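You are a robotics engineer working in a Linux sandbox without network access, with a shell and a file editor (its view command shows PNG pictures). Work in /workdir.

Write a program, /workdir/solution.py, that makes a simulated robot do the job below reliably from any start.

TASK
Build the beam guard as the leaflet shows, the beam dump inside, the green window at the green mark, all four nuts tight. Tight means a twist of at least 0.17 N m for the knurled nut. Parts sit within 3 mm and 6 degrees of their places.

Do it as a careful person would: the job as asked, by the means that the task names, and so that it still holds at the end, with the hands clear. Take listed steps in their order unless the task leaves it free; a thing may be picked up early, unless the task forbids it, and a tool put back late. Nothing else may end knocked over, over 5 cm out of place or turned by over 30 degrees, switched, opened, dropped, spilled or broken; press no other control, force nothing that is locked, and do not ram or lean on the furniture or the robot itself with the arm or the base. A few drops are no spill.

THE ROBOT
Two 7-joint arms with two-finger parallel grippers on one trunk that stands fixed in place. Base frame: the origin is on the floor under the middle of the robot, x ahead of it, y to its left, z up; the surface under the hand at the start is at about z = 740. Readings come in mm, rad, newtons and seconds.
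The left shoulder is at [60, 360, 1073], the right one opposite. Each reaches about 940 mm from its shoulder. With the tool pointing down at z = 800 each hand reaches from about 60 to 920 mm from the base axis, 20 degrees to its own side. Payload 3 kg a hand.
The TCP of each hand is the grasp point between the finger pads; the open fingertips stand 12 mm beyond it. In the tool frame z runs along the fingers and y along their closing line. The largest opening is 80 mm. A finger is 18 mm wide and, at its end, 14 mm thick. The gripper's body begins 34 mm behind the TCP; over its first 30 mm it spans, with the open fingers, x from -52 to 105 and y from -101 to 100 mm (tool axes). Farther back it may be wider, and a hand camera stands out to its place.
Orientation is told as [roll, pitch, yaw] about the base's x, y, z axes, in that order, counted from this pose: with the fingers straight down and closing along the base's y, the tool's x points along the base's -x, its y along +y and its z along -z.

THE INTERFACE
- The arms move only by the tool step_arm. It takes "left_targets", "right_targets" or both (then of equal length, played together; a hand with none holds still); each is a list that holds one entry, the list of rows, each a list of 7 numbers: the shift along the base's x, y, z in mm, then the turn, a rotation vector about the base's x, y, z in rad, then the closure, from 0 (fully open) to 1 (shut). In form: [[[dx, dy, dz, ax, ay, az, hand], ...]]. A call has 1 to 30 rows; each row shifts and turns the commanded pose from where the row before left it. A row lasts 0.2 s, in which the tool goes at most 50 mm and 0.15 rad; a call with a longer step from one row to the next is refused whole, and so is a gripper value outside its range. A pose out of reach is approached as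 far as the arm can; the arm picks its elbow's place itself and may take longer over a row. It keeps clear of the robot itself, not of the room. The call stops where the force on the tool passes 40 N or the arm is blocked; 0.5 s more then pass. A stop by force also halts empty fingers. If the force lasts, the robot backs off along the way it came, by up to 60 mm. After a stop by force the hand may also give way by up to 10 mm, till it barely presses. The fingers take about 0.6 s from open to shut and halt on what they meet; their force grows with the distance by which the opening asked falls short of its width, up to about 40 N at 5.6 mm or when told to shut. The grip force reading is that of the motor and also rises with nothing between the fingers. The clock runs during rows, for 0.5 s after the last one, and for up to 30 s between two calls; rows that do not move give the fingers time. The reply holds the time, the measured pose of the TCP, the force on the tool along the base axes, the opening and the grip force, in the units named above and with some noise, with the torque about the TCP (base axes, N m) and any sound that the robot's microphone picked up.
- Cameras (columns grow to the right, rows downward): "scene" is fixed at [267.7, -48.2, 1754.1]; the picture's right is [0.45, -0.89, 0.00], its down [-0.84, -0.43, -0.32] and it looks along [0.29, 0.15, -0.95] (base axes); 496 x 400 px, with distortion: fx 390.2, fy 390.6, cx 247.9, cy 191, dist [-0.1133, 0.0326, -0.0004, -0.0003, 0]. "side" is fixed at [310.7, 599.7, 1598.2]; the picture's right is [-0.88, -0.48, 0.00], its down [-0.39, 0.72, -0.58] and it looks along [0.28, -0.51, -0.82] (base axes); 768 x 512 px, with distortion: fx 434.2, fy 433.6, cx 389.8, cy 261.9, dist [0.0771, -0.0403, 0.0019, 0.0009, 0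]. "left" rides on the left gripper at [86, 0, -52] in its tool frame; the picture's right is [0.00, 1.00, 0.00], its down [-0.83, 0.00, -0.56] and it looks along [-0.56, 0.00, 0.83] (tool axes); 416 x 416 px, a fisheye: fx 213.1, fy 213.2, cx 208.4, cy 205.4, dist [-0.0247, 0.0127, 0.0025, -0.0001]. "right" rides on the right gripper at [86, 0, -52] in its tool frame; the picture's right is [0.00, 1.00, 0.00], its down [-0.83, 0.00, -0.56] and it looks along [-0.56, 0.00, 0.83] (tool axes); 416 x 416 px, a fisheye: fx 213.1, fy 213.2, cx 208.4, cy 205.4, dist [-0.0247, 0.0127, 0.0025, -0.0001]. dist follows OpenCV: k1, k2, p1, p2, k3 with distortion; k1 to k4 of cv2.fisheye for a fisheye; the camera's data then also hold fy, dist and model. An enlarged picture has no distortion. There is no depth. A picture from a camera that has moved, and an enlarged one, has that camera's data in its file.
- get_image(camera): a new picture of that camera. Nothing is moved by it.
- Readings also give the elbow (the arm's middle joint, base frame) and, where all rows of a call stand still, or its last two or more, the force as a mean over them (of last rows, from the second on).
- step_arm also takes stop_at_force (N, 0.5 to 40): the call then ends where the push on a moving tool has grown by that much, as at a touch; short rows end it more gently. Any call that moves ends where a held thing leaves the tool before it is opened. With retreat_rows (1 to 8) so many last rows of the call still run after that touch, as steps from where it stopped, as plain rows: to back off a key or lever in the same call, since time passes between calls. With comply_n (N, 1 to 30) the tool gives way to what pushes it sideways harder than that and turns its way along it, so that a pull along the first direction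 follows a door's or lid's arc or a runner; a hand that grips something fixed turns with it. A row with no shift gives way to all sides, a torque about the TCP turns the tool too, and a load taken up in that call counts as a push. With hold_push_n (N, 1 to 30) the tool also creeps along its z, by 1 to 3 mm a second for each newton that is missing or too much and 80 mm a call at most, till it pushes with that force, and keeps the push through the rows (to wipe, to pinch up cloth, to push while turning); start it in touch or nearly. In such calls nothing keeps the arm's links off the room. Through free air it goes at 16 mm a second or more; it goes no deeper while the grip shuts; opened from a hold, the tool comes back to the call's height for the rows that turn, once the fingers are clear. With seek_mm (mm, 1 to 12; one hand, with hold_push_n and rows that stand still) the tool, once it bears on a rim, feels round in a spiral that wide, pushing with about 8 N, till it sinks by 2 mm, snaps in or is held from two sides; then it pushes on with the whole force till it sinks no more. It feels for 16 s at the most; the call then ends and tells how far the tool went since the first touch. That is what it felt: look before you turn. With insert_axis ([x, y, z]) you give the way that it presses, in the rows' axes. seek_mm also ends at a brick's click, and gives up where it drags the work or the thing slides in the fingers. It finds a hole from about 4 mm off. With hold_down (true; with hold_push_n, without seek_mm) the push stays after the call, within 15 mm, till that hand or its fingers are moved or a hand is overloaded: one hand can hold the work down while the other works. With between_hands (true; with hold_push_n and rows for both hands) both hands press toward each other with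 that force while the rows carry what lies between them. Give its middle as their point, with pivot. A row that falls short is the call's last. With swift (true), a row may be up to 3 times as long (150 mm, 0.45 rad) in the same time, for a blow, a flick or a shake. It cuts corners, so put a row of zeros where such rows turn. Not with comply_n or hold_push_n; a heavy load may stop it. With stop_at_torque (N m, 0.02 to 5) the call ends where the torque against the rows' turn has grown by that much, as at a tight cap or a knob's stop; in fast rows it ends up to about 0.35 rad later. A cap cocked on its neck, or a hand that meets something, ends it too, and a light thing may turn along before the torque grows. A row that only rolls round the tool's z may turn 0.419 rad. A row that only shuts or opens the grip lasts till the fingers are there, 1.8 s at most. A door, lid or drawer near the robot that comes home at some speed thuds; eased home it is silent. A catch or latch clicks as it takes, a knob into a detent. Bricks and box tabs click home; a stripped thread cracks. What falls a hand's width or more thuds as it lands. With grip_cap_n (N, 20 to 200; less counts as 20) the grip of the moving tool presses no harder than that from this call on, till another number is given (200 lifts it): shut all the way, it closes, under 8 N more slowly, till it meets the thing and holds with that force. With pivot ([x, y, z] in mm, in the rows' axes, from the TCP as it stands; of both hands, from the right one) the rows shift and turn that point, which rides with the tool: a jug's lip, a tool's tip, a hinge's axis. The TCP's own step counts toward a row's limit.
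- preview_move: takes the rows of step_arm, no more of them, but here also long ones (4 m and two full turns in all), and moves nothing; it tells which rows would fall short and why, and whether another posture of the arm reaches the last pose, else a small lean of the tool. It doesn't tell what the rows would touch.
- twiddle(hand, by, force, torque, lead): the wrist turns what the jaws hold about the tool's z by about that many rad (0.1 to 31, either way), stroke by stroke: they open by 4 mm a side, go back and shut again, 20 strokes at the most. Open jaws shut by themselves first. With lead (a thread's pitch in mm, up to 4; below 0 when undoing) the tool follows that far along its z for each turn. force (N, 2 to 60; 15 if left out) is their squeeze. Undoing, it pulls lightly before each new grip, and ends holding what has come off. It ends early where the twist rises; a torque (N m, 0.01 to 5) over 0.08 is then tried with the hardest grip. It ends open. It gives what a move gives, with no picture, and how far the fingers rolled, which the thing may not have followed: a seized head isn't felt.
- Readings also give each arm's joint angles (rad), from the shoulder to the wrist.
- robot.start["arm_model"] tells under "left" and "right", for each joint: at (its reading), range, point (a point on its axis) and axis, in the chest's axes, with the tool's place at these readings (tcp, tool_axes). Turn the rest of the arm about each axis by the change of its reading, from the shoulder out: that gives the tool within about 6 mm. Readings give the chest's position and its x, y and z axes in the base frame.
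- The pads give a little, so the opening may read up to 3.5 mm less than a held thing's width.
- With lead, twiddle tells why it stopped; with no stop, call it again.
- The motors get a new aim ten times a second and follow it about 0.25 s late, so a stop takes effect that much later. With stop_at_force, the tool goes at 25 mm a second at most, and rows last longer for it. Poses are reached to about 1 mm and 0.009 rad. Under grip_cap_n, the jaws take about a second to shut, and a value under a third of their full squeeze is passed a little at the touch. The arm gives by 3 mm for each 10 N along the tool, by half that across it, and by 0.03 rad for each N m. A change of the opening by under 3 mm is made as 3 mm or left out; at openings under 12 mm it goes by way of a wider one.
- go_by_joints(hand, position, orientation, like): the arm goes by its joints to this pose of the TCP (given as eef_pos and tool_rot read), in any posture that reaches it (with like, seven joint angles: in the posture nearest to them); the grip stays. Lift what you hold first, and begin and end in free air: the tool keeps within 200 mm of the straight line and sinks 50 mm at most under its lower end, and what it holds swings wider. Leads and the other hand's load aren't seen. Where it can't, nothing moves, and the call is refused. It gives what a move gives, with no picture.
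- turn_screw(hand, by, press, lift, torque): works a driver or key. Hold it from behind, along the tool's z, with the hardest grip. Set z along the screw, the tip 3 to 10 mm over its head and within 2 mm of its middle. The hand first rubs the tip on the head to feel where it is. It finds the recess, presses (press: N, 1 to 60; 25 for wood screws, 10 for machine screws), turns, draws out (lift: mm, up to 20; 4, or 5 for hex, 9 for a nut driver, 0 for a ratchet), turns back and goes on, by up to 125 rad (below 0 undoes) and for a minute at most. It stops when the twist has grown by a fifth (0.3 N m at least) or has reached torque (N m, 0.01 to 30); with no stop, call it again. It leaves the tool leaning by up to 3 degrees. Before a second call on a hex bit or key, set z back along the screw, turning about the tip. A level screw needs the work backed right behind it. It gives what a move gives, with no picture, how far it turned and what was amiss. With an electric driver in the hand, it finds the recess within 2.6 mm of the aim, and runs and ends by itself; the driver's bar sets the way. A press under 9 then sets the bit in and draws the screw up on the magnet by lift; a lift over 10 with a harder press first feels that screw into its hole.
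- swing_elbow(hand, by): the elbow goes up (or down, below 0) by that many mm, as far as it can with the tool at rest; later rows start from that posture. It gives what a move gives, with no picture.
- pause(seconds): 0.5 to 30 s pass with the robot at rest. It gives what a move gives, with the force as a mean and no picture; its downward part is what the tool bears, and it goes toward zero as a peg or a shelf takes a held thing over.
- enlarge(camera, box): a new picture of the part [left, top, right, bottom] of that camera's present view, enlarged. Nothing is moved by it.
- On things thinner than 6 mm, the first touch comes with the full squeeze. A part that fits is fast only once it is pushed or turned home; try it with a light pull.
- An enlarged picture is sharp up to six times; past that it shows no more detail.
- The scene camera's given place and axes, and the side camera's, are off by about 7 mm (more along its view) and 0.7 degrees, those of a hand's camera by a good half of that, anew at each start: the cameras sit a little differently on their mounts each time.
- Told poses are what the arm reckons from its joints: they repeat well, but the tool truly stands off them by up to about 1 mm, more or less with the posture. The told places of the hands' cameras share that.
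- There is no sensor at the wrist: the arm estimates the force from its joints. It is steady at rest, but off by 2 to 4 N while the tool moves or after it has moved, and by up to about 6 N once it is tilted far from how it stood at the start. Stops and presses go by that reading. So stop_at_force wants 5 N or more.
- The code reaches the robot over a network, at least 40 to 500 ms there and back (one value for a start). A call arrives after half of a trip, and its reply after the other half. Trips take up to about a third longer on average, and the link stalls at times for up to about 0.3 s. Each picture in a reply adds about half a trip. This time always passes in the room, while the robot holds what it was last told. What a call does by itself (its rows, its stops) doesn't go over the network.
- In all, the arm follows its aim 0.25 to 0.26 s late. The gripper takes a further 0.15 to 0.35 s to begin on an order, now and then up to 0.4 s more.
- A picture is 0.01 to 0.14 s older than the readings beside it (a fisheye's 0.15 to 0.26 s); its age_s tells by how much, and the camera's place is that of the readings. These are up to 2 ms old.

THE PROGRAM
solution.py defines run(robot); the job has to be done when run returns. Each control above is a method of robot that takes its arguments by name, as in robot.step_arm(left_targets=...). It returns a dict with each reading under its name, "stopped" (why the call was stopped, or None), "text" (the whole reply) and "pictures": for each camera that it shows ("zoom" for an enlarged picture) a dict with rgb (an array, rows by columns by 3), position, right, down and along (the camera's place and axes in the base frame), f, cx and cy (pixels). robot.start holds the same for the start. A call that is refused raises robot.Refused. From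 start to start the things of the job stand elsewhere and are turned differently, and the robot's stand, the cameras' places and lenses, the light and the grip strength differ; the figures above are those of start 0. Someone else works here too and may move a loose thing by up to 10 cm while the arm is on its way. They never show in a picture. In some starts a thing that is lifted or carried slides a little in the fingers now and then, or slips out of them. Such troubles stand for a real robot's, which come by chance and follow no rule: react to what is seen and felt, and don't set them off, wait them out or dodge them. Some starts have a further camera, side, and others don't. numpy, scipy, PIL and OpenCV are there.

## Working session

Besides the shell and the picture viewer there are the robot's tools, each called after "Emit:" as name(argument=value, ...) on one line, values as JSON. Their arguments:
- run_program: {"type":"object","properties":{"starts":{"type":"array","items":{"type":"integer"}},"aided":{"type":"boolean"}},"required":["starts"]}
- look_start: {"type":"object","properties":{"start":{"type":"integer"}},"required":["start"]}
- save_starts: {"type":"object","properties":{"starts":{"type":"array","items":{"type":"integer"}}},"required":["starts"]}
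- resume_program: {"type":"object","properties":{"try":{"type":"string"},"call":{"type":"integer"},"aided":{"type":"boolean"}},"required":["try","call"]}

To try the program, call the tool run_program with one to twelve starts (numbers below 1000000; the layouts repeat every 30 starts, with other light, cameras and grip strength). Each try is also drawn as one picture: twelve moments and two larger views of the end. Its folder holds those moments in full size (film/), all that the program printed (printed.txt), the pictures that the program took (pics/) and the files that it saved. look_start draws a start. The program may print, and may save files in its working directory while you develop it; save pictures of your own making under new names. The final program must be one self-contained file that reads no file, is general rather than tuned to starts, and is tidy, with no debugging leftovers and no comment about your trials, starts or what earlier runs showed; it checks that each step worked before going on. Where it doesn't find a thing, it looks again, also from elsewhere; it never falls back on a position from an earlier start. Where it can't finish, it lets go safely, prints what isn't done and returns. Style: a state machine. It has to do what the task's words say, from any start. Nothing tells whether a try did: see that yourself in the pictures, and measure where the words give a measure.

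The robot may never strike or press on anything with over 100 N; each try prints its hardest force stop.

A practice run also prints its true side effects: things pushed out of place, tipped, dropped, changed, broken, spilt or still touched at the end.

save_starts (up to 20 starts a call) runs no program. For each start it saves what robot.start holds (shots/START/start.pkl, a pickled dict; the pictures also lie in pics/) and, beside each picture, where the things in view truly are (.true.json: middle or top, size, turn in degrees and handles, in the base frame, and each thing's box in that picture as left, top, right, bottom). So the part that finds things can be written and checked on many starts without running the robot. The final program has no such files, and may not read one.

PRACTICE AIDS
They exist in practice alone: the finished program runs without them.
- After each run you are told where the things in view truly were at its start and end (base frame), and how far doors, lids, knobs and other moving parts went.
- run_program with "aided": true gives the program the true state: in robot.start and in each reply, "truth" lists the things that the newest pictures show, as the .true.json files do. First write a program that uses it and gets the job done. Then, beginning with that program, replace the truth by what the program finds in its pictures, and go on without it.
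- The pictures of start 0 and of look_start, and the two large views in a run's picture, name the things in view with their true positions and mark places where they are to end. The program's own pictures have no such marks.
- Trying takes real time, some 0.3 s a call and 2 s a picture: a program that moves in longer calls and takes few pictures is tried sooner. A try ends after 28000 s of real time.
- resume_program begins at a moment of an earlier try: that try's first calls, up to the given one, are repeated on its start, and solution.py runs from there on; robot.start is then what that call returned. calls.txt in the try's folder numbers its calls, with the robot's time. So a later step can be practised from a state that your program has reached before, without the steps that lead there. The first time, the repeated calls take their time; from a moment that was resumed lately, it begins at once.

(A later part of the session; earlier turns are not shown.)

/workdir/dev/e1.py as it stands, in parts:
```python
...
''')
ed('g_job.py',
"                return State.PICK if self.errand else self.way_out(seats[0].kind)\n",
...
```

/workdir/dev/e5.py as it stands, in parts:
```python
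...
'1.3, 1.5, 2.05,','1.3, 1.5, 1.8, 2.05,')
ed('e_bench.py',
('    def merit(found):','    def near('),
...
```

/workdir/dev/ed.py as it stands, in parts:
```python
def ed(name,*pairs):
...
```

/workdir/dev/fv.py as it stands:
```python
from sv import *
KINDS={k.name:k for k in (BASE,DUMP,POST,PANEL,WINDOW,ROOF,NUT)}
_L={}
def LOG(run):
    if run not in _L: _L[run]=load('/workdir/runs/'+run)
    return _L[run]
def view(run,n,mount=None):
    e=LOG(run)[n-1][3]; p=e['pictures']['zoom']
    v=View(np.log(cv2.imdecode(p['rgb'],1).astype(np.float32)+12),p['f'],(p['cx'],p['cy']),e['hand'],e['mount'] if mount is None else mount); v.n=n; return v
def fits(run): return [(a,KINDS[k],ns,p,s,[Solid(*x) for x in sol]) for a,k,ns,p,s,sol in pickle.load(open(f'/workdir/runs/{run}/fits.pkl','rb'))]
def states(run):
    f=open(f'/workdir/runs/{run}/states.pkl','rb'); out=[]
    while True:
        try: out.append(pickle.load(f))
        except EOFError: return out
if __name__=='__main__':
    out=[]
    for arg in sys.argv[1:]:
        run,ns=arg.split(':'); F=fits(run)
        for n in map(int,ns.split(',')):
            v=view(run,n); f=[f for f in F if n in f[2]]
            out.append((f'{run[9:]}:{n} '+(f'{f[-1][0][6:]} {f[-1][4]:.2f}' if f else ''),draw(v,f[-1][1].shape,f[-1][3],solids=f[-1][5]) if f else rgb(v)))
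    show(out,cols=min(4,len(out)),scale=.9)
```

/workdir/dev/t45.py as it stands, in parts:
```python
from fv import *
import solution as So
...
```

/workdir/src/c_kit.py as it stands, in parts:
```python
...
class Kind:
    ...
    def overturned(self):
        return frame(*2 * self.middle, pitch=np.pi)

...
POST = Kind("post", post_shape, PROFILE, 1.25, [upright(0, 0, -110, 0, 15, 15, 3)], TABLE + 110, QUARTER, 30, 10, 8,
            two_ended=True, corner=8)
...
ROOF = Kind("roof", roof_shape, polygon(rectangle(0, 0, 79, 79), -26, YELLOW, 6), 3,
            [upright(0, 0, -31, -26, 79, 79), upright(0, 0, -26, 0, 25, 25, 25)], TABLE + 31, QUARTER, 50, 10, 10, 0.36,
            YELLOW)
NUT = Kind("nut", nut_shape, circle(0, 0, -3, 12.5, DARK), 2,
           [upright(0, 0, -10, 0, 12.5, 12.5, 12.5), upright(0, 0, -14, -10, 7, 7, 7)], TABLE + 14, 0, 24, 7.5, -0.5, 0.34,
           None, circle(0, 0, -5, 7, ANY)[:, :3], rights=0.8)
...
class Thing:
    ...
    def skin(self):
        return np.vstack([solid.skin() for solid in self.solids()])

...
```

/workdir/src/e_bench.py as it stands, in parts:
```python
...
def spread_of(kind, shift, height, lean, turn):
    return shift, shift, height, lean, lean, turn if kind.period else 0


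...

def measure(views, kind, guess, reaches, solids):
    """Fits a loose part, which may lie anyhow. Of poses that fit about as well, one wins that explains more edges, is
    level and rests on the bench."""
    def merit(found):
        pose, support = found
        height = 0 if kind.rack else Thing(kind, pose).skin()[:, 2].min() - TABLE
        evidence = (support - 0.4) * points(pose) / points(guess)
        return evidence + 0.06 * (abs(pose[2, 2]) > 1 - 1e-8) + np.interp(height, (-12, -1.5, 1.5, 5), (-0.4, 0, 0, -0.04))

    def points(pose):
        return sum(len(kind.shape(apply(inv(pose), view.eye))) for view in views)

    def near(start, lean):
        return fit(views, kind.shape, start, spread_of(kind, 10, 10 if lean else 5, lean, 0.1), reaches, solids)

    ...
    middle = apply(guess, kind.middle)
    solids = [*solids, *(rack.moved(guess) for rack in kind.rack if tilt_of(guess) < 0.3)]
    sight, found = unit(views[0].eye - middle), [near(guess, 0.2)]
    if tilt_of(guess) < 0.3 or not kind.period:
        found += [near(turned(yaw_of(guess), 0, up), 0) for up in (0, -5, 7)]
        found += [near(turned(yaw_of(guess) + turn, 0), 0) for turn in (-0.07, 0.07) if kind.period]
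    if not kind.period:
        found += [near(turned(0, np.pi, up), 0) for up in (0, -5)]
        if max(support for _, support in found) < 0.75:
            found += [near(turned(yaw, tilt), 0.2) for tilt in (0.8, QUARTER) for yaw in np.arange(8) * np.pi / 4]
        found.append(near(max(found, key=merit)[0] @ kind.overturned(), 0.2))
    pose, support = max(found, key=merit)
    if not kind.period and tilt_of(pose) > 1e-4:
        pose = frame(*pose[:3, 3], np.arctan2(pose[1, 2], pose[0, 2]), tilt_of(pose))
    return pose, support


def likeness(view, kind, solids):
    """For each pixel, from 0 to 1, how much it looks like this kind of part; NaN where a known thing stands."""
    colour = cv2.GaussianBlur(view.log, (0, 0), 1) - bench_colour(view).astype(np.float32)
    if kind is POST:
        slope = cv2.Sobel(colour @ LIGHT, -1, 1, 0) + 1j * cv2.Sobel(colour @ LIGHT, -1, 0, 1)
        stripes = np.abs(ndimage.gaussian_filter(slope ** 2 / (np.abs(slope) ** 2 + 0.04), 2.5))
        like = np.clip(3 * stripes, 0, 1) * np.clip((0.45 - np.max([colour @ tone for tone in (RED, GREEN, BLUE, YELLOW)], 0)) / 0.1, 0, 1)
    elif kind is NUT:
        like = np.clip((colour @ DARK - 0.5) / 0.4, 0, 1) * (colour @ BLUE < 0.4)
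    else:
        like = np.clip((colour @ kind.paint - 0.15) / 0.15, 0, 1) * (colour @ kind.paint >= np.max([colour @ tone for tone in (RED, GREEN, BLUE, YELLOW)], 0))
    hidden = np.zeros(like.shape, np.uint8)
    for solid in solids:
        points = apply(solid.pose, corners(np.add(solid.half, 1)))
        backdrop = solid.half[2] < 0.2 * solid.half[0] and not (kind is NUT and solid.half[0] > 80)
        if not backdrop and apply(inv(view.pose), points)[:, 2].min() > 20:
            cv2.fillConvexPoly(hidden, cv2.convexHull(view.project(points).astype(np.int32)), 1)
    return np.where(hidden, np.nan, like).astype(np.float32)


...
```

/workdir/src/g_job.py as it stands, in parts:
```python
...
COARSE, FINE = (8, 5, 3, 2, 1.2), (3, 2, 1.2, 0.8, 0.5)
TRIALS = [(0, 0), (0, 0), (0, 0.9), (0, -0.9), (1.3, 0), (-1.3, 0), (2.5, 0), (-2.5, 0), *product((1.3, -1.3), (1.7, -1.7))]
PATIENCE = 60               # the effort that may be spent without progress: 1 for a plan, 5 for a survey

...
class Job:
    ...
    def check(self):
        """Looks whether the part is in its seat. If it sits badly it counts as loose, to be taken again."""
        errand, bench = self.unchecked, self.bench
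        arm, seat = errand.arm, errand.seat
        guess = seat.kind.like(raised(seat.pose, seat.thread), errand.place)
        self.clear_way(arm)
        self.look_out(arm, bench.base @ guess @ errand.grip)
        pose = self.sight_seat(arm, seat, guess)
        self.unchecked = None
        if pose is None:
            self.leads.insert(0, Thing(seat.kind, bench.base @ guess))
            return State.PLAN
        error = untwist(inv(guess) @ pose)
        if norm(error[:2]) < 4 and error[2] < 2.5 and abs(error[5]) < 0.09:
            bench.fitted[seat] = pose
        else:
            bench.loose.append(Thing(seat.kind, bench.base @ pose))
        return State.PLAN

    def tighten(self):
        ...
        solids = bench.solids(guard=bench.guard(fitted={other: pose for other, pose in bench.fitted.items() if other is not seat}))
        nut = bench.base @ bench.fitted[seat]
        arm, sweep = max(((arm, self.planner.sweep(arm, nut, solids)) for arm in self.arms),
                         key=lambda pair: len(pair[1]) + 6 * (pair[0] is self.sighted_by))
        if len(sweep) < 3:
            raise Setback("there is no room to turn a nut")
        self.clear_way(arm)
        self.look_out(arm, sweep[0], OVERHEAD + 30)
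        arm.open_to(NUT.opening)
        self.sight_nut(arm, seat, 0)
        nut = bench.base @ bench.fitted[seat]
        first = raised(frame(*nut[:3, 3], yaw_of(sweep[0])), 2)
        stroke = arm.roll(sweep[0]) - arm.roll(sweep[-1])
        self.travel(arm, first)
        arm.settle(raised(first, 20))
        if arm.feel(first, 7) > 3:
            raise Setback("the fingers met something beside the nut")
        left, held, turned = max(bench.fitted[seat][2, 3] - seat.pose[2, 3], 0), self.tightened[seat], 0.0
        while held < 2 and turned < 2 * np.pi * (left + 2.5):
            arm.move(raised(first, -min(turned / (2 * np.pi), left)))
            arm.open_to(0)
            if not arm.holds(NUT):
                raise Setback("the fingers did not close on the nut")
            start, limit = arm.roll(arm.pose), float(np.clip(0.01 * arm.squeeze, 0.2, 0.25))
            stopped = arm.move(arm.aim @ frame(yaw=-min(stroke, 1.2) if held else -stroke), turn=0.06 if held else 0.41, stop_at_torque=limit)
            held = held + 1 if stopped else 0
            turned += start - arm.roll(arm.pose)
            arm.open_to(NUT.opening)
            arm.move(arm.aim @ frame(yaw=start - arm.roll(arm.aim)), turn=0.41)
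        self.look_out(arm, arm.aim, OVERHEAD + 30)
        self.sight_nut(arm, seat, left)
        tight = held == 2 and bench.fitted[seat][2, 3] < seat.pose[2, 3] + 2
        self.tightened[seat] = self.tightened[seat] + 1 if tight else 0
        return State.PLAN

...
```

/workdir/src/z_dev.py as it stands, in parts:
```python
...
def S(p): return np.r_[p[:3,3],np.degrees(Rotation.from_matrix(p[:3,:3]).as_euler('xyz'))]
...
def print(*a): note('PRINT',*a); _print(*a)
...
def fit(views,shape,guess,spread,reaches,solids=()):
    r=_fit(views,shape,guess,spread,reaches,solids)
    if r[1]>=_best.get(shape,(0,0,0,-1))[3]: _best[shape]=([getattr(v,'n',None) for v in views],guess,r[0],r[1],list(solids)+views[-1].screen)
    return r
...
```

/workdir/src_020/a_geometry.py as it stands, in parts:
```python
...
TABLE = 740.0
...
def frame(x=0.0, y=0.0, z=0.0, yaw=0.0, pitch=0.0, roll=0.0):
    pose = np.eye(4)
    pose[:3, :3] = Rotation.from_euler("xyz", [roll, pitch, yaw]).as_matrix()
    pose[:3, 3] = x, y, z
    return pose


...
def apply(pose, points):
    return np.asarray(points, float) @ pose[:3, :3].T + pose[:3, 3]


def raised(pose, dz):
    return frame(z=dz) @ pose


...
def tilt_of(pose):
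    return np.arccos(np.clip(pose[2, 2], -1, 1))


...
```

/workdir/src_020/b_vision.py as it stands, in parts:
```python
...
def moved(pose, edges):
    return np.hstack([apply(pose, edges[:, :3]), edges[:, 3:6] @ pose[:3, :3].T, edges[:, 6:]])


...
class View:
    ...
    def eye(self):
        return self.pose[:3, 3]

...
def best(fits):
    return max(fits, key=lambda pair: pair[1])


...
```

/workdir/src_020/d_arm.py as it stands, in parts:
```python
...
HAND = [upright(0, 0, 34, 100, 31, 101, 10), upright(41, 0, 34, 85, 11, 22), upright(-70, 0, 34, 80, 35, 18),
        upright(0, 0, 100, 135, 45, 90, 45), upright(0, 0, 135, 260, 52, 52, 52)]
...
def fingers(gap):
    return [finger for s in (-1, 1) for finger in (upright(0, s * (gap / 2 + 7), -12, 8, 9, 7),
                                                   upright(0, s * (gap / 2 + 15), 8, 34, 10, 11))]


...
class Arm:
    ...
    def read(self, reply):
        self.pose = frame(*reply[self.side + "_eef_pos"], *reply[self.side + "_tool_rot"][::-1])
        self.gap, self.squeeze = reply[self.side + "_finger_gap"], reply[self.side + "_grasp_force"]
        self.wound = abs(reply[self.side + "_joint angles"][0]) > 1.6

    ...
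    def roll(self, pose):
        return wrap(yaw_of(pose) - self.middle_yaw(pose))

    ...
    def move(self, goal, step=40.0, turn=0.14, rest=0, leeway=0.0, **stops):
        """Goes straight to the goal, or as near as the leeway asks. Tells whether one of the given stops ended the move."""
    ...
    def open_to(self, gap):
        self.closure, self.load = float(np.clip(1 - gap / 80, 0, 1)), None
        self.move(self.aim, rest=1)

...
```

```bash
cd /workdir/dev; cat > t46.py <<'E'
from fv import *
import glob,os,sys
# all sight_loose fits of nuts: supports of the upright and upside-down hypotheses
def pts(views,pose): return sum(len(NUT.shape(apply(inv(pose), v.eye))) for v in views)
rows=[]
for run in sys.argv[1:]:
    F=fits(run)
    for f in F:
        if f[0]!='sight_loose' or f[1] is not NUT or None in f[2]: continue
        p=f[3]
        if 0.5<tilt_of(p)<2.6: continue
        mid=apply(p,NUT.middle)
        if mid[2]>TABLE+14: continue
        V=[view(run,n) for n in f[2]]
        for v in V:
            v.screen=[s.moved(v.hand) for s in [HAND[0],*fingers(NUT.opening)]]
        close=V[-1].eye[2]<TABLE+150
        R=FINE if close else COARSE
        out=[]
        for tilt in (0,np.pi):
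            c=[fit(V,NUT.shape,frame(*mid[:2],TABLE+(14 if tilt==0 else 0)+up,0,tilt),spread_of(NUT,10,5,0,.1),R) for up in (0,2)]
            out.append(best(c))
        print(run[:3]+run[9:],f[2],'close' if close else 'far  ',mid.round(),f'up {out[0][1]:.2f} z {out[0][0][2,3]-14-TABLE:.1f} n {pts(V,out[0][0])} | down {out[1][1]:.2f} z {out[1][0][2,3]-TABLE:.1f} n {pts(V,out[1][0])}', '<<<' if out[1][1]>out[0][1] else '')
    _L=None
E
sed -i 's/^from fv import \*/from fv import *\nCOARSE, FINE = (8, 5, 3, 2, 1.2), (3, 2, 1.2, 0.8, 0.5)/' t46.py; python3 t46.py 018_start11 018_start7 019_start17 020_start41 021_start62 021_start69 021_start73 2>&1 | cut -c1-120
```

```text
01811 [444, 446] far   [ 342. -191.  750.] up 0.88 z 0.3 n 152 | down 0.54 z 4.0 n 242 
01811 [446, 450] close [ 342. -192.  750.] up 0.82 z 0.7 n 160 | down 0.56 z 4.7 n 252 
01811 [550, 552] far   [358.  89. 744.] up 0.28 z 1.5 n 152 | down 0.34 z 3.0 n 235 <<<
01811 [581, 583] far   [285. -21. 749.] up 0.88 z 0.4 n 152 | down 0.57 z 3.8 n 242 
01811 [583, 587] close [285. -21. 750.] up 0.82 z 0.8 n 160 | down 0.56 z 4.7 n 252 
0187 [49, 51] far   [309. -45. 751.] up 0.92 z 1.4 n 152 | down 0.52 z 5.1 n 243 
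0187 [51, 56] close [309. -46. 749.] up 0.78 z 0.2 n 160 | down 0.51 z 4.3 n 253 
0187 [80, 82] far   [ 443. -105.  749.] up 0.87 z -0.6 n 152 | down 0.50 z 3.1 n 242 
0187 [82, 88] close [ 443. -105.  749.] up 0.79 z 0.0 n 160 | down 0.46 z 4.0 n 252 
0187 [485, 487] far   [591. 160. 751.] up 0.92 z 1.3 n 152 | down 0.49 z 4.9 n 243 
0187 [487, 493] close [591. 160. 749.] up 0.78 z 0.4 n 160 | down 0.48 z 4.2 n 253 
0187 [587, 589] far   [329.  80. 748.] up 0.87 z -0.1 n 152 | down 0.51 z 3.1 n 243 
0187 [589, 595] close [329.  80. 748.] up 0.79 z -0.6 n 160 | down 0.47 z 3.2 n 253 
0187 [684, 686] far   [289.  12. 749.] up 0.91 z -0.1 n 152 | down 0.51 z 3.9 n 242 
0187 [686, 692] close [289.  12. 749.] up 0.82 z -0.0 n 160 | down 0.49 z 3.8 n 252 
0187 [855] far   [290.  11. 748.] up 0.89 z 0.7 n 80 | down 0.49 z 3.6 n 126 
0187 [855, 861] close [290.  11. 748.] up 0.79 z -0.7 n 160 | down 0.47 z 3.2 n 252 
0187 [883, 885] far   [340.  59. 749.] up 0.88 z -0.2 n 152 | down 0.52 z 3.4 n 242 
0187 [885, 889] close [340.  59. 749.] up 0.81 z -0.1 n 160 | down 0.50 z 4.0 n 252 
01917 [605, 607] far   [411. 225. 752.] up 0.88 z 1.8 n 152 | down 0.58 z 5.3 n 242 
01917 [607, 613] close [411. 225. 750.] up 0.80 z 1.5 n 160 | down 0.62 z 5.3 n 252 
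01917 [649, 651] far   [477.  21. 743.] up 0.80 z -4.7 n 152 | down 0.78 z -1.2 n 242 
01917 [711, 713] far   [341. 108. 750.] up 0.85 z -0.2 n 152 | down 0.53 z 3.6 n 242 
01917 [713, 717] close [341. 108. 750.] up 0.81 z 0.8 n 160 | down 0.55 z 4.7 n 252 
01917 [811, 813] far   [ 348. -285.  749.] up 0.78 z -0.3 n 152 | down 0.41 z 3.7 n 243 
01917 [817] close [ 347. -284.  750.] up 0.86 z -1.3 n 80 | down 0.49 z 2.4 n 127 
01917 [880, 882] far   [308. -54. 751.] up 0.88 z 1.1 n 152 | down 0.48 z 5.0 n 243 
01917 [882, 888] close [307. -53. 753.] up 0.44 z 1.9 n 160 | down 0.24 z 3.6 n 253 
01917 [918, 920] far   [341.  28. 748.] up 0.86 z -0.4 n 152 | down 0.59 z 3.2 n 243 
01917 [920, 925] close [340.  28. 751.] up 0.81 z 1.5 n 160 | down 0.58 z 6.3 n 253 
01917 [959, 961] far   [339.  29. 750.] up 0.89 z 0.5 n 152 | down 0.57 z 4.1 n 243 
01917 [961, 966] close [339.  29. 750.] up 0.86 z 1.1 n 160 | down 0.59 z 5.4 n 253 
01917 [1076, 1078] far   [ 313. -126.  749.] up 0.86 z 0.4 n 152 | down 0.45 z 4.3 n 244 
01917 [1078, 1084] close [ 313. -126.  750.] up 0.78 z 0.8 n 160 | down 0.43 z 4.6 n 253 
02041 [411, 413] far   [ 341. -191.  750.] up 0.82 z 1.0 n 152 | down 0.56 z 4.7 n 242 
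02041 [419] close [ 342. -191.  750.] up 0.90 z -0.7 n 80 | down 0.69 z 3.2 n 126 
02041 [534, 536] far   [284. -21. 751.] up 0.91 z 1.4 n 152 | down 0.64 z 4.9 n 242 
02041 [536, 540] close [284. -21. 750.] up 0.85 z 1.0 n 160 | down 0.72 z 4.9 n 252 
02041 [544, 546] far   [285. -21. 751.] up 0.91 z 1.1 n 152 | down 0.57 z 5.2 n 244 
02041 [549, 551] far   [284. -21. 750.] up 0.84 z 0.9 n 152 | down 0.51 z 4.3 n 242 
02041 [551, 555] close [284. -21. 750.] up 0.77 z 0.7 n 160 | down 0.62 z 4.7 n 252 
02041 [935, 937] far   [ 389. -212.  750.] up 0.84 z 1.3 n 152 | down 0.54 z 5.2 n 242 
02041 [943] close [ 389. -212.  750.] up 0.89 z -0.9 n 80 | down 0.75 z 2.6 n 126 
02162 [442, 444] far   [ 349. -279.  749.] up 0.85 z 0.2 n 152 | down 0.51 z 4.0 n 242 
02162 [444, 450] close [ 349. -279.  749.] up 0.82 z -0.2 n 160 | down 0.60 z 3.8 n 252 
02162 [844, 846] far   [427. 202. 744.] up 0.69 z -3.8 n 152 | down 0.63 z -0.2 n 242 
02162 [846, 850] close [428. 202. 746.] up 0.71 z -2.8 n 165 | down 0.75 z 1.3 n 252 <<<
02162 [901, 903] far   [424. 265. 750.] up 0.90 z 0.8 n 152 | down 0.54 z 4.7 n 243 
02162 [903, 909] close [424. 265. 750.] up 0.86 z 0.6 n 160 | down 0.58 z 5.3 n 253 
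02169 [92, 97] close [353.  97. 746.] up 0.63 z -3.2 n 166 | down 0.73 z 0.5 n 253 <<<
02169 [507, 509] far   [338. -55. 751.] up 0.92 z 1.1 n 152 | down 0.51 z 4.6 n 242 
02169 [509, 513] close [338. -55. 750.] up 0.85 z 0.3 n 160 | down 0.49 z 4.7 n 252 
02169 [611, 613] far   [304.  34. 750.] up 0.89 z 1.2 n 152 | down 0.47 z 5.0 n 243 
02169 [613, 617] close [303.  34. 750.] up 0.80 z 0.2 n 160 | down 0.54 z 4.4 n 252 
02169 [722, 724] far   [ 359. -288.  749.] up 0.91 z 0.7 n 152 | down 0.49 z 4.6 n 243 
02169 [724, 728] close [ 359. -289.  749.] up 0.84 z -0.0 n 160 | down 0.49 z 3.9 n 253 
02173 [411, 413] far   [292. 142. 750.] up 0.88 z 0.6 n 152 | down 0.57 z 4.5 n 242 
02173 [413, 418] close [292. 142. 750.] up 0.81 z 0.2 n 160 | down 0.60 z 4.3 n 252 
02173 [523, 525] far   [284.  34. 749.] up 0.87 z 0.1 n 152 | down 0.59 z 4.1 n 242 
02173 [525, 529] close [284.  34. 749.] up 0.83 z -0.2 n 160 | down 0.65 z 4.1 n 252 
02173 [625, 627] far   [380. -87. 750.] up 0.92 z 1.0 n 152 | down 0.62 z 4.7 n 242 
02173 [627, 633] close [380. -87. 749.] up 0.82 z 0.0 n 160 | down 0.68 z 4.2 n 252 
```

```bash
cd /workdir/dev; python3 t46.py 022_start67 2>&1 | cut -c1-120 | awk 'NR%2==1 || /<<</' | head -30; ls t*.py | tr '\n' ' '
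```

```text
02267 [397, 399] far   [309. -45. 750.] up 0.87 z 0.6 n 152 | down 0.47 z 4.4 n 243 
02267 [506, 508] far   [288.  13. 750.] up 0.85 z 0.2 n 152 | down 0.60 z 3.9 n 243 
02267 [518, 520] far   [288.  12. 749.] up 0.87 z 0.3 n 152 | down 0.61 z 3.9 n 243 
02267 [525, 529] close [288.  12. 750.] up 0.83 z 0.9 n 160 | down 0.66 z 4.9 n 252 
02267 [646, 650] close [ 442. -104.  750.] up 0.84 z 0.4 n 160 | down 0.74 z 4.6 n 253 
02267 [663, 665] far   [ 443. -104.  749.] up 0.82 z 0.5 n 152 | down 0.64 z 3.7 n 242 
02267 [675, 677] far   [ 443. -104.  750.] up 0.84 z 1.3 n 152 | down 0.46 z 4.6 n 243 
02267 [684, 688] close [ 443. -104.  750.] up 0.87 z 0.2 n 160 | down 0.76 z 4.1 n 252 
02267 [701, 703] far   [ 443. -104.  750.] up 0.88 z 0.7 n 152 | down 0.69 z 4.2 n 242 
02267 [715, 717] far   [ 443. -104.  749.] up 0.81 z 0.5 n 152 | down 0.44 z 3.7 n 243 
02267 [752, 754] far   [ 443. -104.  750.] up 0.88 z 0.8 n 152 | down 0.63 z 4.4 n 243 
02267 [766, 768] far   [ 443. -104.  750.] up 0.83 z 1.0 n 152 | down 0.45 z 4.4 n 243 
02267 [775, 781] close [ 443. -104.  749.] up 0.91 z -0.3 n 160 | down 0.77 z 3.6 n 252 
02267 [794, 796] far   [ 443. -104.  749.] up 0.86 z 1.0 n 152 | down 0.67 z 4.4 n 242 
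02267 [806, 808] far   [ 443. -105.  750.] up 0.91 z 0.8 n 152 | down 0.50 z 4.8 n 243 
02267 [815, 821] close [ 442. -104.  750.] up 0.89 z 0.5 n 160 | down 0.80 z 4.7 n 252 
02267 [834, 836] far   [ 443. -104.  750.] up 0.86 z 0.7 n 152 | down 0.66 z 4.4 n 242 
02267 [848, 850] far   [ 443. -104.  749.] up 0.82 z -0.2 n 152 | down 0.43 z 3.6 n 243 
02267 [857, 861] close [ 443. -104.  749.] up 0.91 z 0.3 n 160 | down 0.77 z 4.4 n 252 
02267 [874, 876] far   [ 443. -104.  750.] up 0.85 z 0.8 n 152 | down 0.62 z 4.1 n 242 
02267 [886, 888] far   [ 443. -104.  748.] up 0.79 z 0.2 n 152 | down 0.44 z 3.4 n 243 
02267 [895, 899] close [ 443. -104.  749.] up 0.86 z -0.0 n 160 | down 0.72 z 3.9 n 253 
02267 [912, 914] far   [ 443. -104.  750.] up 0.85 z 0.5 n 152 | down 0.66 z 4.1 n 242 
02267 [924, 926] far   [ 443. -104.  750.] up 0.90 z 0.4 n 152 | down 0.51 z 4.5 n 243 
02267 [933, 939] close [ 442. -104.  750.] up 0.85 z 0.5 n 160 | down 0.69 z 4.5 n 252 
02267 [952, 954] far   [ 443. -104.  749.] up 0.85 z 0.1 n 152 | down 0.65 z 3.8 n 242 
02267 [964, 966] far   [ 443. -104.  750.] up 0.81 z 0.5 n 152 | down 0.43 z 4.1 n 242 
02267 [973, 977] close [ 442. -104.  750.] up 0.90 z 0.6 n 160 | down 0.76 z 4.5 n 252 
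02267 [990, 992] far   [ 442. -104.  750.] up 0.86 z 0.9 n 152 | down 0.63 z 4.8 n 244 
02267 [1004, 1006] far   [ 443. -104.  749.] up 0.85 z 0.6 n 152 | down 0.47 z 4.1 n 243 
t1.py t10.py t11.py t12.py t13.py t14.py t15.py t16.py t17.py t18.py t19.py t2.py t20.py t21.py t22.py t23.py t24.py t25.py t26.py t27.py t28.py t29.py t3.py t30.py t31.py t32.py t33.py t34.py t35.py t36.py t37.py t38.py t39.py t4.py t40.py t41.py t42.py t43.py t44.py t45.py t46.py t5.py t6.py t7.py t8.py t9.py tr.py 
```

```bash
cd /workdir/dev; cp ../src/e_bench.py ../tmp/e_old.py; python3 - <<'E'
from ed import ed
ed('e_bench.py', ('    def merit(found):','    def points(pose):'), '''    def likeliest(found):
        def merit(pose, support):
            height = 0 if kind.rack else Thing(kind, pose).skin()[:, 2].min() - TABLE
            evidence = (support - 0.7 * best(found)[1]) * points(pose) / points(best(found)[0])
            return evidence + 0.06 * (abs(pose[2, 2]) > 1 - 1e-8) + np.interp(height, (-12, -5, -1.5, 1.5, 4), (-0.4, -0.2, 0, 0, -0.13))

        return max(found, key=lambda pair: merit(*pair))

''', 'found.append(near(max(found, key=merit)[0] @ kind.overturned(), 0.2))','found.append(near(likeliest(found)[0] @ kind.overturned(), 0.2))',
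'pose, support = max(found, key=merit)','pose, support = likeliest(found)',
'if max(support for _, support in found) < 0.75:','if best(found)[1] < 0.75:')
E
cat ed.py; cat > t47.py <<'E'
from fv import *
import fv,sys,re
COARSE, FINE = (8, 5, 3, 2, 1.2), (3, 2, 1.2, 0.8, 0.5)
src=open('/workdir/tmp/e_old.py').read()
i=src.index('def measure('); j=src.index('def likeness(')
exec(src[i:j].replace('def measure(','def measure_old('))
tot=0
for run in sys.argv[1:]:
    for f in fits(run):
        if f[0]!='sight_loose' or None in f[2] or f[1].rack or f[1] is ROOF: continue
        k,p=f[1],f[3]
        if k is POST and tilt_of(p)<0.1 and abs(p[2,3]-k.top)<4: continue
        V=[view(run,n) for n in f[2]]
        for v in V: v.screen=[s.moved(v.hand) for s in [HAND[0],*fingers(k.opening)]]
        R=FINE if V[-1].eye[2]<TABLE+150 else COARSE
        sol=f[5][:-5]
        a,b=measure_old(V,k,p,R,sol),measure(V,k,p,R,sol); tot+=1
        if abs(tilt_of(a[0])-tilt_of(b[0]))>0.1 or norm((a[0]-b[0])[:3,3])>1.5:
            print(run[:3]+run[9:],f[2],k.name,'old',S(a[0]).round(),f'{a[1]:.2f}','new',S(b[0]).round(),f'{b[1]:.2f}',flush=True)
    fv._L.clear()
print(tot)
E
(python3 t47.py 018_start11 018_start7 019_start17 020_start41 > ../tmp/o1.txt 2>&1 & python3 t47.py 021_start62 021_start69 021_start73 020_start56 022_start67 > ../tmp/o2.txt 2>&1; wait); cat ../tmp/o1.txt ../tmp/o2.txt | sed 's/  */ /g' | cut -c1-150
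```

```text
def ed(name,*pairs):
    p='/workdir/src/'+name; s=open(p).read()
    for a,b in zip(pairs[::2],pairs[1::2]):
        if isinstance(a,tuple):
            i=s.index(a[0]); j=s.index(a[1],i) if a[1] else len(s); s=s[:i]+b+s[j:]
        else:
            assert s.count(a)==1,(name,s.count(a),a); s=s.replace(a,b)
    open(p,'w').write(s)
01811 [84] nut old [332. 78. 747. 180. 0. -85.] 0.74 new [332. 81. 754. -0. 82. 90.] 0.86
01811 [550, 552] nut old [357. 87. 755. 0. -0. 102.] 0.29 new [353. 91. 742. 180. 7. 175.] 0.36
01811 [899] nut old [ 541. -519. 761. -0. -0. -178.] 0.38 new [ 541. -515. 738. 180. 0. 75.] 0.34
01811 [909] nut old [ 541. -515. 740. 180. 0. 157.] 0.38 new [ 541. -510. 753. 180. 84. -94.] 0.42
01811 [934, 938] nut old [ 542. -519. 750. 180. 0. 64.] 0.39 new [ 543. -518. 755. -0. 0. -90.] 0.32
01811 [952, 954] nut old [ 532. -519. 758. 0. 86. -179.] 0.46 new [ 537. -525. 771. 180. 85. 92.] 0.45
01811 [954, 958] nut old [ 532. -519. 759. 180. 86. 2.] 0.47 new [ 541. -519. 761. 0. 85. 3.] 0.44
01811 [962, 964] nut old [ 532. -520. 757. 0. 86. 179.] 0.45 new [ 541. -519. 758. -180. 88. -177.] 0.42
0187 [535, 537] nut old [ 703. -124. 762. 0. 63. 177.] 0.42 new [ 711. -123. 751. -0. 90. -2.] 0.39
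0187 [855] nut old [291. 9. 758. 0. 0. -0.] 0.93 new [290. 11. 754. 0. 0. -0.] 0.89
01917 [882, 888] nut old [308. -54. 757. 0. -0. 0.] 0.45 new [309. -54. 755. 0. -0. 0.] 0.42
01917 [1291, 1293] nut old [ 413. -384. 756. -0. 0. -169.] 0.20 new [ 404. -385. 753. -180. 88. 11.] 0.30
01917 [1351] nut old [ 597. -526. 780. 0. 39. 95.] 0.40 new [ 595. -528. 776. 0. 89. 136.] 0.39
01917 [1394, 1396] nut old [ 553. -364. 759. -0. 88. -80.] 0.32 new [ 554. -355. 755. 0. -0. -78.] 0.14
02041 [654] nut old [391. 10. 751. 180. 0. -43.] 0.71 new [391. 10. 761. 0. 0. 0.] 0.87
02041 [943] nut old [ 390. -213. 743. 180. 0. -42.] 0.77 new [ 390. -213. 753. -0. 0. -58.] 0.88
106
02162 [873] nut old [ 424. 263. 758. 0. -0. -138.] 0.91 new [ 425. 265. 754. -0. 0. -138.] 0.84
02173 [742, 746] nut old [357. 61. 753. 180. 0. -39.] 0.67 new [357. 61. 762. 0. 0. -0.] 0.80
02056 [637, 643] nut old [ 374. -199. 744. -180. 0. 124.] 0.72 new [ 374. -200. 755. 0. -0. 0.] 0.85
02267 [508, 514] nut old [ 288. 13. 745. -180. 0. -167.] 0.71 new [288. 13. 755. -0. -0. -0.] 0.82
02267 [646, 650] nut old [ 442. -104. 745. 180. 0. 19.] 0.72 new [ 442. -104. 754. 0. 0. -0.] 0.85
02267 [665, 669] nut old [ 443. -104. 744. 180. 0. 5.] 0.76 new [ 443. -104. 754. 0. 0. -0.] 0.90
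02267 [684, 688] nut old [ 443. -104. 744. 180. 0. 9.] 0.77 new [ 443. -104. 754. 0. 0. 0.] 0.88
02267 [703, 709] nut old [ 443. -104. 744. 180. 0. -18.] 0.81 new [ 443. -104. 754. -0. 0. -0.] 0.92
02267 [754, 760] nut old [ 443. -104. 744. 180. 0. 11.] 0.74 new [ 443. -104. 754. -0. 0. -0.] 0.86
02267 [775, 781] nut old [ 443. -104. 744. 180. 0. -22.] 0.75 new [ 443. -104. 754. 0. 0. -0.] 0.91
02267 [796, 800] nut old [ 443. -104. 744. 180. 0. -21.] 0.76 new [ 443. -104. 755. 0. 4. -10.] 0.93
02267 [815, 821] nut old [ 443. -104. 745. 180. 0. 26.] 0.79 new [ 443. -104. 755. -0. 0. 0.] 0.90
02267 [836, 842] nut old [ 443. -104. 744. 180. 0. -3.] 0.76 new [ 443. -104. 754. -0. 0. 0.] 0.90
02267 [857, 861] nut old [ 443. -104. 745. 180. 0. -3.] 0.75 new [ 443. -104. 754. -0. 0. 0.] 0.90
02267 [876, 880] nut old [ 443. -104. 744. 180. 0. -30.] 0.74 new [ 443. -104. 754. 0. 0. 0.] 0.88
02267 [895, 899] nut old [ 443. -104. 744. 180. 0. -3.] 0.72 new [ 443. -104. 754. -0. 0. -0.] 0.87
02267 [914, 918] nut old [ 443. -104. 745. 180. 0. 21.] 0.75 new [ 442. -104. 755. -0. 0. -0.] 0.88
02267 [952, 954] nut old [ 442. -104. 744. 180. 9. -10.] 0.73 new [ 443. -104. 754. -0. 0. 0.] 0.84
02267 [954, 958] nut old [ 443. -104. 744. 180. 0. -13.] 0.76 new [ 443. -104. 754. -0. 0. 0.] 0.86
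02267 [973, 977] nut old [ 443. -104. 745. 180. 0. 11.] 0.76 new [ 443. -104. 755. 0. 0. -0.] 0.90
02267 [992, 998] nut old [ 443. -104. 744. 180. 0. 14.] 0.74 new [ 443. -104. 754. -0. -0. -178.] 0.85
02267 [1013, 1018] nut old [ 443. -104. 744. 180. 0. 60.] 0.78 new [ 443. -104. 754. 0. 0. -0.] 0.89
02267 [1026] nut old [ 442. -103. 757. 0. -0. -0.] 0.82 new [ 443. -105. 753. -0. 0. -0.] 0.74
02267 [1033, 1038] nut old [ 442. -104. 745. 180. 0. 8.] 0.75 new [ 442. -104. 754. -0. 0. 0.] 0.87
02267 [1046] nut old [ 442. -106. 759. 0. -0. 0.] 0.94 new [ 443. -105. 755. -0. 0. 0.] 0.86
131
```

```bash
cd /workdir/dev; grep -n "== TIGHTEN\|PRINT\|== SURVEY\|STOP" ../runs/022_start89/notes.txt | cut -c1-140 | tail -40; grep -c stroke ../runs/02[0-2]_*/notes.txt | sed 's/.*runs.//; s/.notes.txt//' | tr '\n' ' '
```

```text
2:0 0 == SURVEY
145:439 701 == TIGHTEN
166:526 855 PRINT The nut stops 9 mm over its place.
171:548 878 == TIGHTEN
194:647 1053 == TIGHTEN
219:757 1240 == TIGHTEN
232:819 1350 == TIGHTEN
238:844 1377 == TIGHTEN
243:864 1401 == TIGHTEN
248:884 1424 == TIGHTEN
255:914 1462 == TIGHTEN
261:939 1488 == TIGHTEN
267:966 1518 == TIGHTEN
273:991 1544 == TIGHTEN
279:1017 1572 == TIGHTEN
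285:1042 1598 == TIGHTEN
290:1062 1619 == TIGHTEN
296:1087 1646 == TIGHTEN
302:1114 1675 == TIGHTEN
308:1139 1701 == TIGHTEN
313:1159 1722 == TIGHTEN
319:1184 1748 == TIGHTEN
324:1205 1770 == TIGHTEN
329:1226 1796 == TIGHTEN
335:1252 1833 PRINT The beam guard is built and its nuts are tight.
020_start33:53 020_start37:43 020_start41:53 020_start42:40 020_start45:48 020_start47:46 020_start48:48 020_start50:43 020_start51:41 020_start53:45 020_start54:54 020_start56:42 021_start60:44 021_start61:45 021_start62:42 021_start64:40 021_start65:40 021_start66:44 021_start68:41 021_start69:42 021_start70:42 021_start73:46 021_start74:46 021_start76:0 022_start67:46 022_start71:42 022_start75:0 022_start76:50 022_start77:43 022_start79:42 022_start82:50 022_start85:0 022_start87:43 022_start88:46 022_start89:68 022_start92:51 
```

```bash
cd /workdir/dev; sed -n 143,335p ../runs/022_start89/notes.txt | grep -v "base base\|load \|loose" | sed 's/  */ /g; s/\[ /[/g' | cut -c1-120 | awk 'NR<=22 || (NR>=66 && NR<=150)'
```

```text
434 697 == CHECK
439 701 seat nut 0.83 [62.81 62.33 131.55 0. 0. -165. ]
439 701 == TIGHTEN
445 708 seat nut 0.68 [63.71 62.39 131.62 -0. -0. -165. ]
448 714 feel 0.0 [0.4 0. -0.2]
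451 720 stroke False roll -2.51 q7 1.559 z 885.4 gap 23.5 grip 39.3 [-2.1 -1. 1.8]
456 732 stroke False roll -2.51 q7 1.553 z 885.0 gap 24.0 grip 38.7 [-0.8 -0.4 0.3]
461 743 stroke False roll -2.52 q7 1.564 z 883.9 gap 24.0 grip 38.7 [-1.5 -0.1 -1.7]
466 754 stroke False roll -2.52 q7 1.553 z 883.6 gap 23.5 grip 39.2 [-1.5 -0.2 1. ]
471 765 stroke False roll -2.52 q7 1.562 z 882.8 gap 24.0 grip 39.0 [-1. 0. 1.4]
476 776 stroke False roll -2.52 q7 1.552 z 881.5 gap 23.5 grip 38.6 [-1.5 1.5 0.9]
481 787 stroke False roll -2.52 q7 1.552 z 880.6 gap 23.8 grip 39.1 [-1.2 1.1 0.2]
486 797 stroke True roll 0.28 q7 -1.021 z 880.2 gap 24.0 grip 39.1 [-2.3 -1.6 0.7]
491 809 stroke True roll 1.48 q7 -2.133 z 880.2 gap 24.0 grip 39.0 [-0.6 -0.6 0. ]
499 816 seat nut 0.67 [63.59 61.78 125.27 -0. -0. -165. ]
499 816 == PICK nut right [394.21 73.89 753.41 -0. 0. 165. ] -> [540.15 -146.04 883.06 0. -0. 95.96] strain 3.4
506 830 feel 0.0 [-1.9 -1. 0.4]
512 838 feel 0.0 [-0.4 -0.2 0.2]
514 842 == INSERT
526 855 feel 11.7 [0. -1.2 1.1]
526 855 PRINT The nut stops 9 mm over its place.
541 872 feel 2.9 [0.1 -0.6 -0.5]
757 1240 seat nut 0.78 [-62.22 62.26 132.43 0. 0. -165. ]
757 1240 == TIGHTEN
763 1248 seat nut 0.66 [-63.38 64.12 131.02 -0. -0. -165. ]
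768 1256 feel 0.0 [0. 0.1 0.9]
771 1262 stroke False roll -2.51 q7 1.459 z 885.5 gap 23.5 grip 38.8 [2. -2.2 0.6]
776 1272 stroke False roll -2.52 q7 1.459 z 884.6 gap 24.0 grip 39.2 [3.2 -0.8 0. ]
781 1282 stroke False roll -2.52 q7 1.459 z 883.8 gap 23.8 grip 38.9 [3.6 -2.5 0.3]
786 1293 stroke False roll -2.52 q7 1.463 z 884.0 gap 23.5 grip 38.8 [4.5 -3. -0.5]
791 1304 stroke False roll -2.53 q7 1.464 z 882.4 gap 24.0 grip 38.9 [2.1 -2.5 -1.1]
796 1315 stroke False roll -2.52 q7 1.454 z 881.3 gap 23.5 grip 38.9 [5.1 1.3 -1.8]
801 1326 stroke False roll -2.52 q7 1.457 z 881.0 gap 24.0 grip 38.6 [3.1 0.8 -0.1]
806 1336 stroke True roll -0.83 q7 -0.087 z 881.2 gap 23.5 grip 38.7 [-1.4 0.1 0.1]
811 1343 stroke True roll 2.47 q7 -3.112 z 880.2 gap 23.8 grip 39.4 [1.6 1. -1.1]
819 1350 seat nut 0.71 [-63.49 63.29 126.05 -0. -0. -165. ]
819 1350 == TIGHTEN
825 1356 seat nut 0.69 [-63.87 63.45 126.17 -0. -0. -165. ]
828 1361 feel 0.0 [-0.5 -0.7 0.7]
831 1364 stroke True roll 2.20 q7 -2.861 z 880.0 gap 23.5 grip 39.0 [0.3 1. 0.3]
836 1370 stroke True roll 2.45 q7 -3.075 z 880.4 gap 24.0 grip 39.1 [0.5 -1.2 -0.2]
844 1377 seat nut 0.69 [-63.51 63.28 125.99 -0. -0. -165. ]
844 1377 == TIGHTEN
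850 1383 seat nut 0.69 [63.66 61.91 125.6 -0. -0. -165. ]
853 1388 feel 0.0 [-0.5 -1.9 0.5]
856 1394 stroke True roll 2.05 q7 -2.723 z 880.1 gap 23.5 grip 38.7 [-0.8 -1.5 0.3]
864 1401 seat nut 0.70 [63.88 61.7 125.38 -0. -0. -165. ]
864 1401 == TIGHTEN
870 1406 seat nut 0.71 [-63.77 64.42 125.4 -0. -0. -165. ]
873 1412 feel 0.0 [-0.1 -1.2 0.4]
876 1417 stroke True roll 2.15 q7 -2.793 z 880.0 gap 23.5 grip 38.7 [-0.7 -1.8 0.6]
884 1424 seat nut 0.68 [-63.82 63.64 126.45 -0. -0. -165. ]
884 1424 == TIGHTEN
890 1430 seat nut 0.69 [-64.05 63.23 126.12 -0. -0. -165. ]
893 1435 feel 0.0 [0.8 -1.6 0.3]
896 1441 stroke False roll -2.51 q7 1.494 z 881.2 gap 24.0 grip 38.8 [3.2 0.6 1.3]
901 1449 stroke True roll 2.51 q7 -3.1 z 880.0 gap 23.5 grip 38.7 [0.2 -1.4 0.3]
906 1455 stroke True roll 2.50 q7 -3.096 z 880.0 gap 23.5 grip 38.5 [-0.8 0.4 -0.6]
914 1462 seat nut 0.70 [-63.59 63.48 126.39 -0. -0. -165. ]
914 1462 == TIGHTEN
920 1467 seat nut 0.72 [-63.92 63.47 126.34 -0. -0. -165. ]
923 1473 feel 0.0 [0. -0.4 0.3]
926 1476 stroke True roll 2.46 q7 -3.053 z 880.2 gap 23.8 grip 39.1 [2.5 0.6 1. ]
931 1482 stroke True roll 2.51 q7 -3.1 z 881.3 gap 23.5 grip 39.4 [1.3 0.8 -0.4]
939 1488 seat nut 0.71 [-63.73 63.55 126.35 -0. -0. -165. ]
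939 1488 == TIGHTEN
945 1494 seat nut 0.73 [-63.73 63.38 126.1 -0. -0. -165. ]
950 1502 feel 0.0 [0. -0.5 0.3]
953 1505 stroke True roll 2.51 q7 -3.089 z 879.9 gap 23.5 grip 38.6 [-0.9 -1.6 0. ]
958 1511 stroke True roll 2.50 q7 -3.075 z 880.0 gap 23.5 grip 38.4 [0. -1. 0.6]
966 1518 seat nut 0.68 [-63.47 63.38 126.12 -0. -0. -165. ]
966 1518 == TIGHTEN
972 1523 seat nut 0.69 [-63.51 63.31 126.03 -0. -0. -165. ]
975 1528 feel 0.0 [-1.3 -1.8 0.6]
978 1532 stroke True roll 2.47 q7 -3.033 z 880.0 gap 23.8 grip 39.0 [0.9 0.1 -0.5]
983 1537 stroke True roll 2.51 q7 -3.074 z 880.2 gap 23.5 grip 38.7 [1.4 -1.5 0.6]
991 1544 seat nut 0.71 [-63.51 63.31 126.01 -0. -0. -165. ]
991 1544 == TIGHTEN
997 1550 seat nut 0.68 [-63.55 63.38 126.06 -0. -0. -165. ]
1001 1557 feel 0.0 [0.6 -1.3 1. ]
1004 1560 stroke True roll 2.51 q7 -3.063 z 880.2 gap 23.5 grip 39.1 [0.6 -0.8 1.8]
1009 1565 stroke True roll 2.51 q7 -3.058 z 880.2 gap 23.5 grip 39.3 [-1.3 -2. 0.8]
1017 1572 seat nut 0.70 [-63.58 63.56 126.46 -0. -0. -165. ]
1017 1572 == TIGHTEN
1023 1578 seat nut 0.71 [-63.57 63.13 125.91 -0. -0. -165. ]
1026 1583 feel 0.0 [-0.7 -1.2 1.1]
1029 1586 stroke True roll 2.47 q7 -3.018 z 879.8 gap 23.8 grip 39.0 [-0.9 -0.4 -0.6]
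1034 1592 stroke True roll 2.50 q7 -3.04 z 880.0 gap 23.5 grip 39.1 [0.4 -0.7 -0.5]
1042 1598 seat nut 0.71 [-63.25 63.11 125.78 -0. -0. -165. ]
1042 1598 == TIGHTEN
1048 1604 seat nut 0.71 [-63.81 63.46 126.3 -0. -0. -165. ]
1051 1610 feel 0.0 [0. -0.9 0.1]
1054 1613 stroke True roll 2.51 q7 -3.042 z 879.9 gap 23.5 grip 38.4 [0.9 -1.3 1.1]
1062 1619 seat nut 0.70 [-63.57 63.42 126.13 -0. -0. -165. ]
1062 1619 == TIGHTEN
1068 1625 seat nut 0.68 [-63.65 63.4 126.27 -0. -0. -165. ]
1071 1630 feel 0.0 [0.4 -2.4 0.4]
1074 1634 stroke True roll 2.48 q7 -3.012 z 879.8 gap 23.5 grip 39.1 [1.8 -1.3 1. ]
1079 1639 stroke True roll 2.50 q7 -3.026 z 880.1 gap 23.5 grip 38.9 [-1.7 -1.9 -0.8]
1087 1646 seat nut 0.67 [-63.82 63.67 126.72 -0. -0. -165. ]
1087 1646 == TIGHTEN
1093 1651 seat nut 0.72 [-63.94 63.66 126.6 -0. -0. -165. ]
1098 1659 feel 0.0 [-0.2 -1.4 0.9]
1101 1662 stroke True roll 2.51 q7 -3.039 z 880.3 gap 23.5 grip 38.7 [0.6 0.5 0. ]
1106 1668 stroke True roll 2.51 q7 -3.032 z 880.3 gap 23.5 grip 38.9 [-0.3 -0.7 0.8]
1114 1675 seat nut 0.72 [-63.93 63.5 126.54 -0. -0. -165. ]
1114 1675 == TIGHTEN
```

```bash
cd /workdir/dev; cat > t48.py <<'E'
import re,glob,numpy as np,collections,sys
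D=collections.defaultdict(list)
nom={'dump':30,'post':105,'anel':104,'ndow':104,'roof':136,'nut':130}
for f in sorted(sum([glob.glob(f'/workdir/runs/{r}_*/notes.txt') for r in sys.argv[1:]],[])):
    st=None;k=0
    for l in open(f):
        m=re.match(r'\d+ \d+ == (\w+)',l)
        if m: st=m.group(1);k=0
        m=re.match(r'\d+ \d+\s+seat\s+(\w+) ([\d.]+) \[(.*?)\]',l)
        if m:
            v=list(map(float,m.group(3).split())); k+=1; n=m.group(1)
            e=np.hypot(*[min(abs(abs(x)-62),abs(x)) for x in v[:2]])
            if st=='CHECK': D[n].append((v[2]-nom[n],e,float(m.group(2)),f[14:25]))
            elif k==2: D['tight'].append((v[2]-124,e,float(m.group(2)),f[14:25]))
for n,v in D.items():
    a=np.array([x[:3] for x in v]); print(n,len(v),'z',np.percentile(a[:,0],[0,2,50,90,98,100]).round(1),'xy',np.percentile(a[:,1],[50,98,100]).round(1),'sup',np.percentile(a[:,2],[0,2,50]).round(2),[ (round(x[0],1),x[3]) for x in sorted(v)[-3:]])
E
python3 t48.py 020 021 022
```

```text
dump 36 z [-0.5 -0.4  0.6  1.4  1.9  2.1] xy [0.6 1.  1.1] sup [0.82 0.88 0.96] [(1.7, '020_start47'), (1.8, '020_start45'), (2.1, '020_start50')]
post 142 z [-1.  -0.8  0.3  1.1  1.6  2. ] xy [0.4 1.  1.1] sup [0.67 0.74 0.89] [(1.7, '021_start69'), (1.8, '022_start79'), (2.0, '020_start45')]
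anel 101 z [-2.  -1.5 -0.3  0.5  0.9  1.1] xy [0.6 2.2 2.6] sup [0.7  0.71 0.86] [(0.9, '021_start64'), (1.0, '021_start60'), (1.1, '022_start89')]
ndow 33 z [-2.1 -1.9 -0.6 -0.   0.3  0.3] xy [0.6 1.5 1.5] sup [0.64 0.67 0.83] [(0.1, '022_start88'), (0.3, '021_start68'), (0.3, '022_start71')]
roof 33 z [-2.3 -2.1 -1.4 -1.1 -0.6 -0.3] xy [0.6 1.2 1.3] sup [0.59 0.6  0.69] [(-1.0, '022_start71'), (-0.8, '021_start73'), (-0.3, '021_start61')]
nut 133 z [-0.8 -0.2  1.   1.6  2.4  2.6] xy [0.7 1.9 2.4] sup [0.72 0.75 0.83] [(2.4, '021_start66'), (2.4, '022_start89'), (2.6, '022_start92')]
tight 301 z [-1.2 -0.1  1.   2.   5.2  7.3] xy [1.  2.5 3.7] sup [0.63 0.65 0.73] [(6.4, '020_start33'), (7.0, '020_start54'), (7.3, '020_start53')]
```

```bash
cd /workdir/dev; python3 - <<'E'
from ed import ed
ed('g_job.py','error[2] < 2.5 and','error[2] < SEATED and','bench.fitted[seat][2, 3] < seat.pose[2, 3] + 2\n','bench.fitted[seat][2, 3] < seat.pose[2, 3] + SEATED\n',
'PATIENCE = 60 ','SEATED = 3.5                # a part that is seen higher than this over its place is not home\nPATIENCE = 60 ')
E
for r in 020_start33 020_start54; do grep "seat nut\|== TIGHT\|stroke" ../runs/$r/notes.txt | sed 's/  */ /g; s/\[ /[/g' | awk '/TIGHTEN/{printf "\n%s T ",$1} /seat/{printf "z%s ",$8} /stroke/{printf "%s%s ", substr($4,1,1), $6}'; done; cd /workdir; sh mk.sh z_dev.py 0
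```

```text
z131.67 
443 T z130.86 T-2.10 F1.31 T-0.15 F1.31 F-2.51 F-2.51 F-2.52 T1.80 F1.31 T1.25 F1.31 F-2.51 F-2.51 T2.23 T2.46 z124.87 z130.92 
575 T z130.76 F-2.52 F-2.52 F-2.51 F-2.52 F-2.52 F-2.52 F-2.52 T-0.48 T2.16 z124.56 z130.97 
673 T z131.13 F-2.52 F-2.51 T-2.29 F1.32 F-2.52 F-2.52 F-2.52 F-2.52 T0.42 T2.47 z124.55 z131.62 
780 T z130.9 F-2.51 T1.97 T1.95 z130.42 
813 T z130.08 T-0.78 F1.31 F-2.52 T-1.77 F1.31 F-2.52 F-2.52 T1.44 F1.31 F-2.52 T1.87 T2.16 z124.61 
888 T z125.08 T2.45 z124.44 
912 T z124.42 T2.47 z124.65 
932 T z125.76 T2.50 z125.34 
952 T z124.85 T2.46 z125.04 z129.91 
490 T z130.76 F-2.52 T-2.30 F1.31 F-2.52 F-2.52 T-0.12 F1.31 F-2.51 F-2.52 T-0.32 T1.85 z124.71 z130.29 
595 T z131. F-2.52 T-0.50 T1.38 z129.64 
626 T z129.72 F-2.51 F-2.52 T1.67 F1.31 F-2.52 F-2.52 T-0.45 T2.24 z125.27 z130.83 
715 T z130.99 T0.38 F1.31 F-2.52 F-2.52 F-2.52 T0.98 F1.31 F-2.52 T1.07 F1.32 F-2.52 T-1.68 T2.24 z125.75 z131.77 
835 T z131.38 T0.81 T2.15 z130.99 
861 T z130.97 F-2.52 F-2.52 T2.14 T2.25 z129.12 
896 T z129.18 F-2.52 F-2.51 F-2.52 F-2.52 F-2.52 T1.76 T2.04 z124.67 
946 T z125.27 T2.46 z125.38 
966 T z125.1 T1.68 z125.68 
988 T z126.3 F1.31 T-0.42 T2.14 z125.42 
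1020 T z124.6 T2.39 z124.52 
```

```bash
cd /workdir/dev; python3 - <<'E'
from ed import ed
ed('g_job.py',('        left, held, turned = max(','            arm.move(raised(first, -min('),'''        left, gently, held, turned = max(bench.fitted[seat][2, 3] - seat.pose[2, 3], 0), self.tightened[seat] > 0, 0, 0.0
        while held < 2 and turned < 2 * np.pi * (left + 2.5):
''',('            stopped = arm.move(arm.aim @ frame(yaw=-min(stroke','            arm.open_to(NUT.opening)\n            arm.move(arm.aim @ frame(yaw=start'),
'''            angle, pace = (min(stroke, 1.2), 0.06) if gently else (stroke, 0.41)
            gently = arm.move(arm.aim @ frame(yaw=-angle), turn=pace, stop_at_torque=limit)
            given = start - arm.roll(arm.pose)
            turned, held = turned + given, held + 1 if gently and given < 0.5 else 0
''')
E
cd /workdir; sh mk.sh z_dev.py 0
```

```text
(no output)
```

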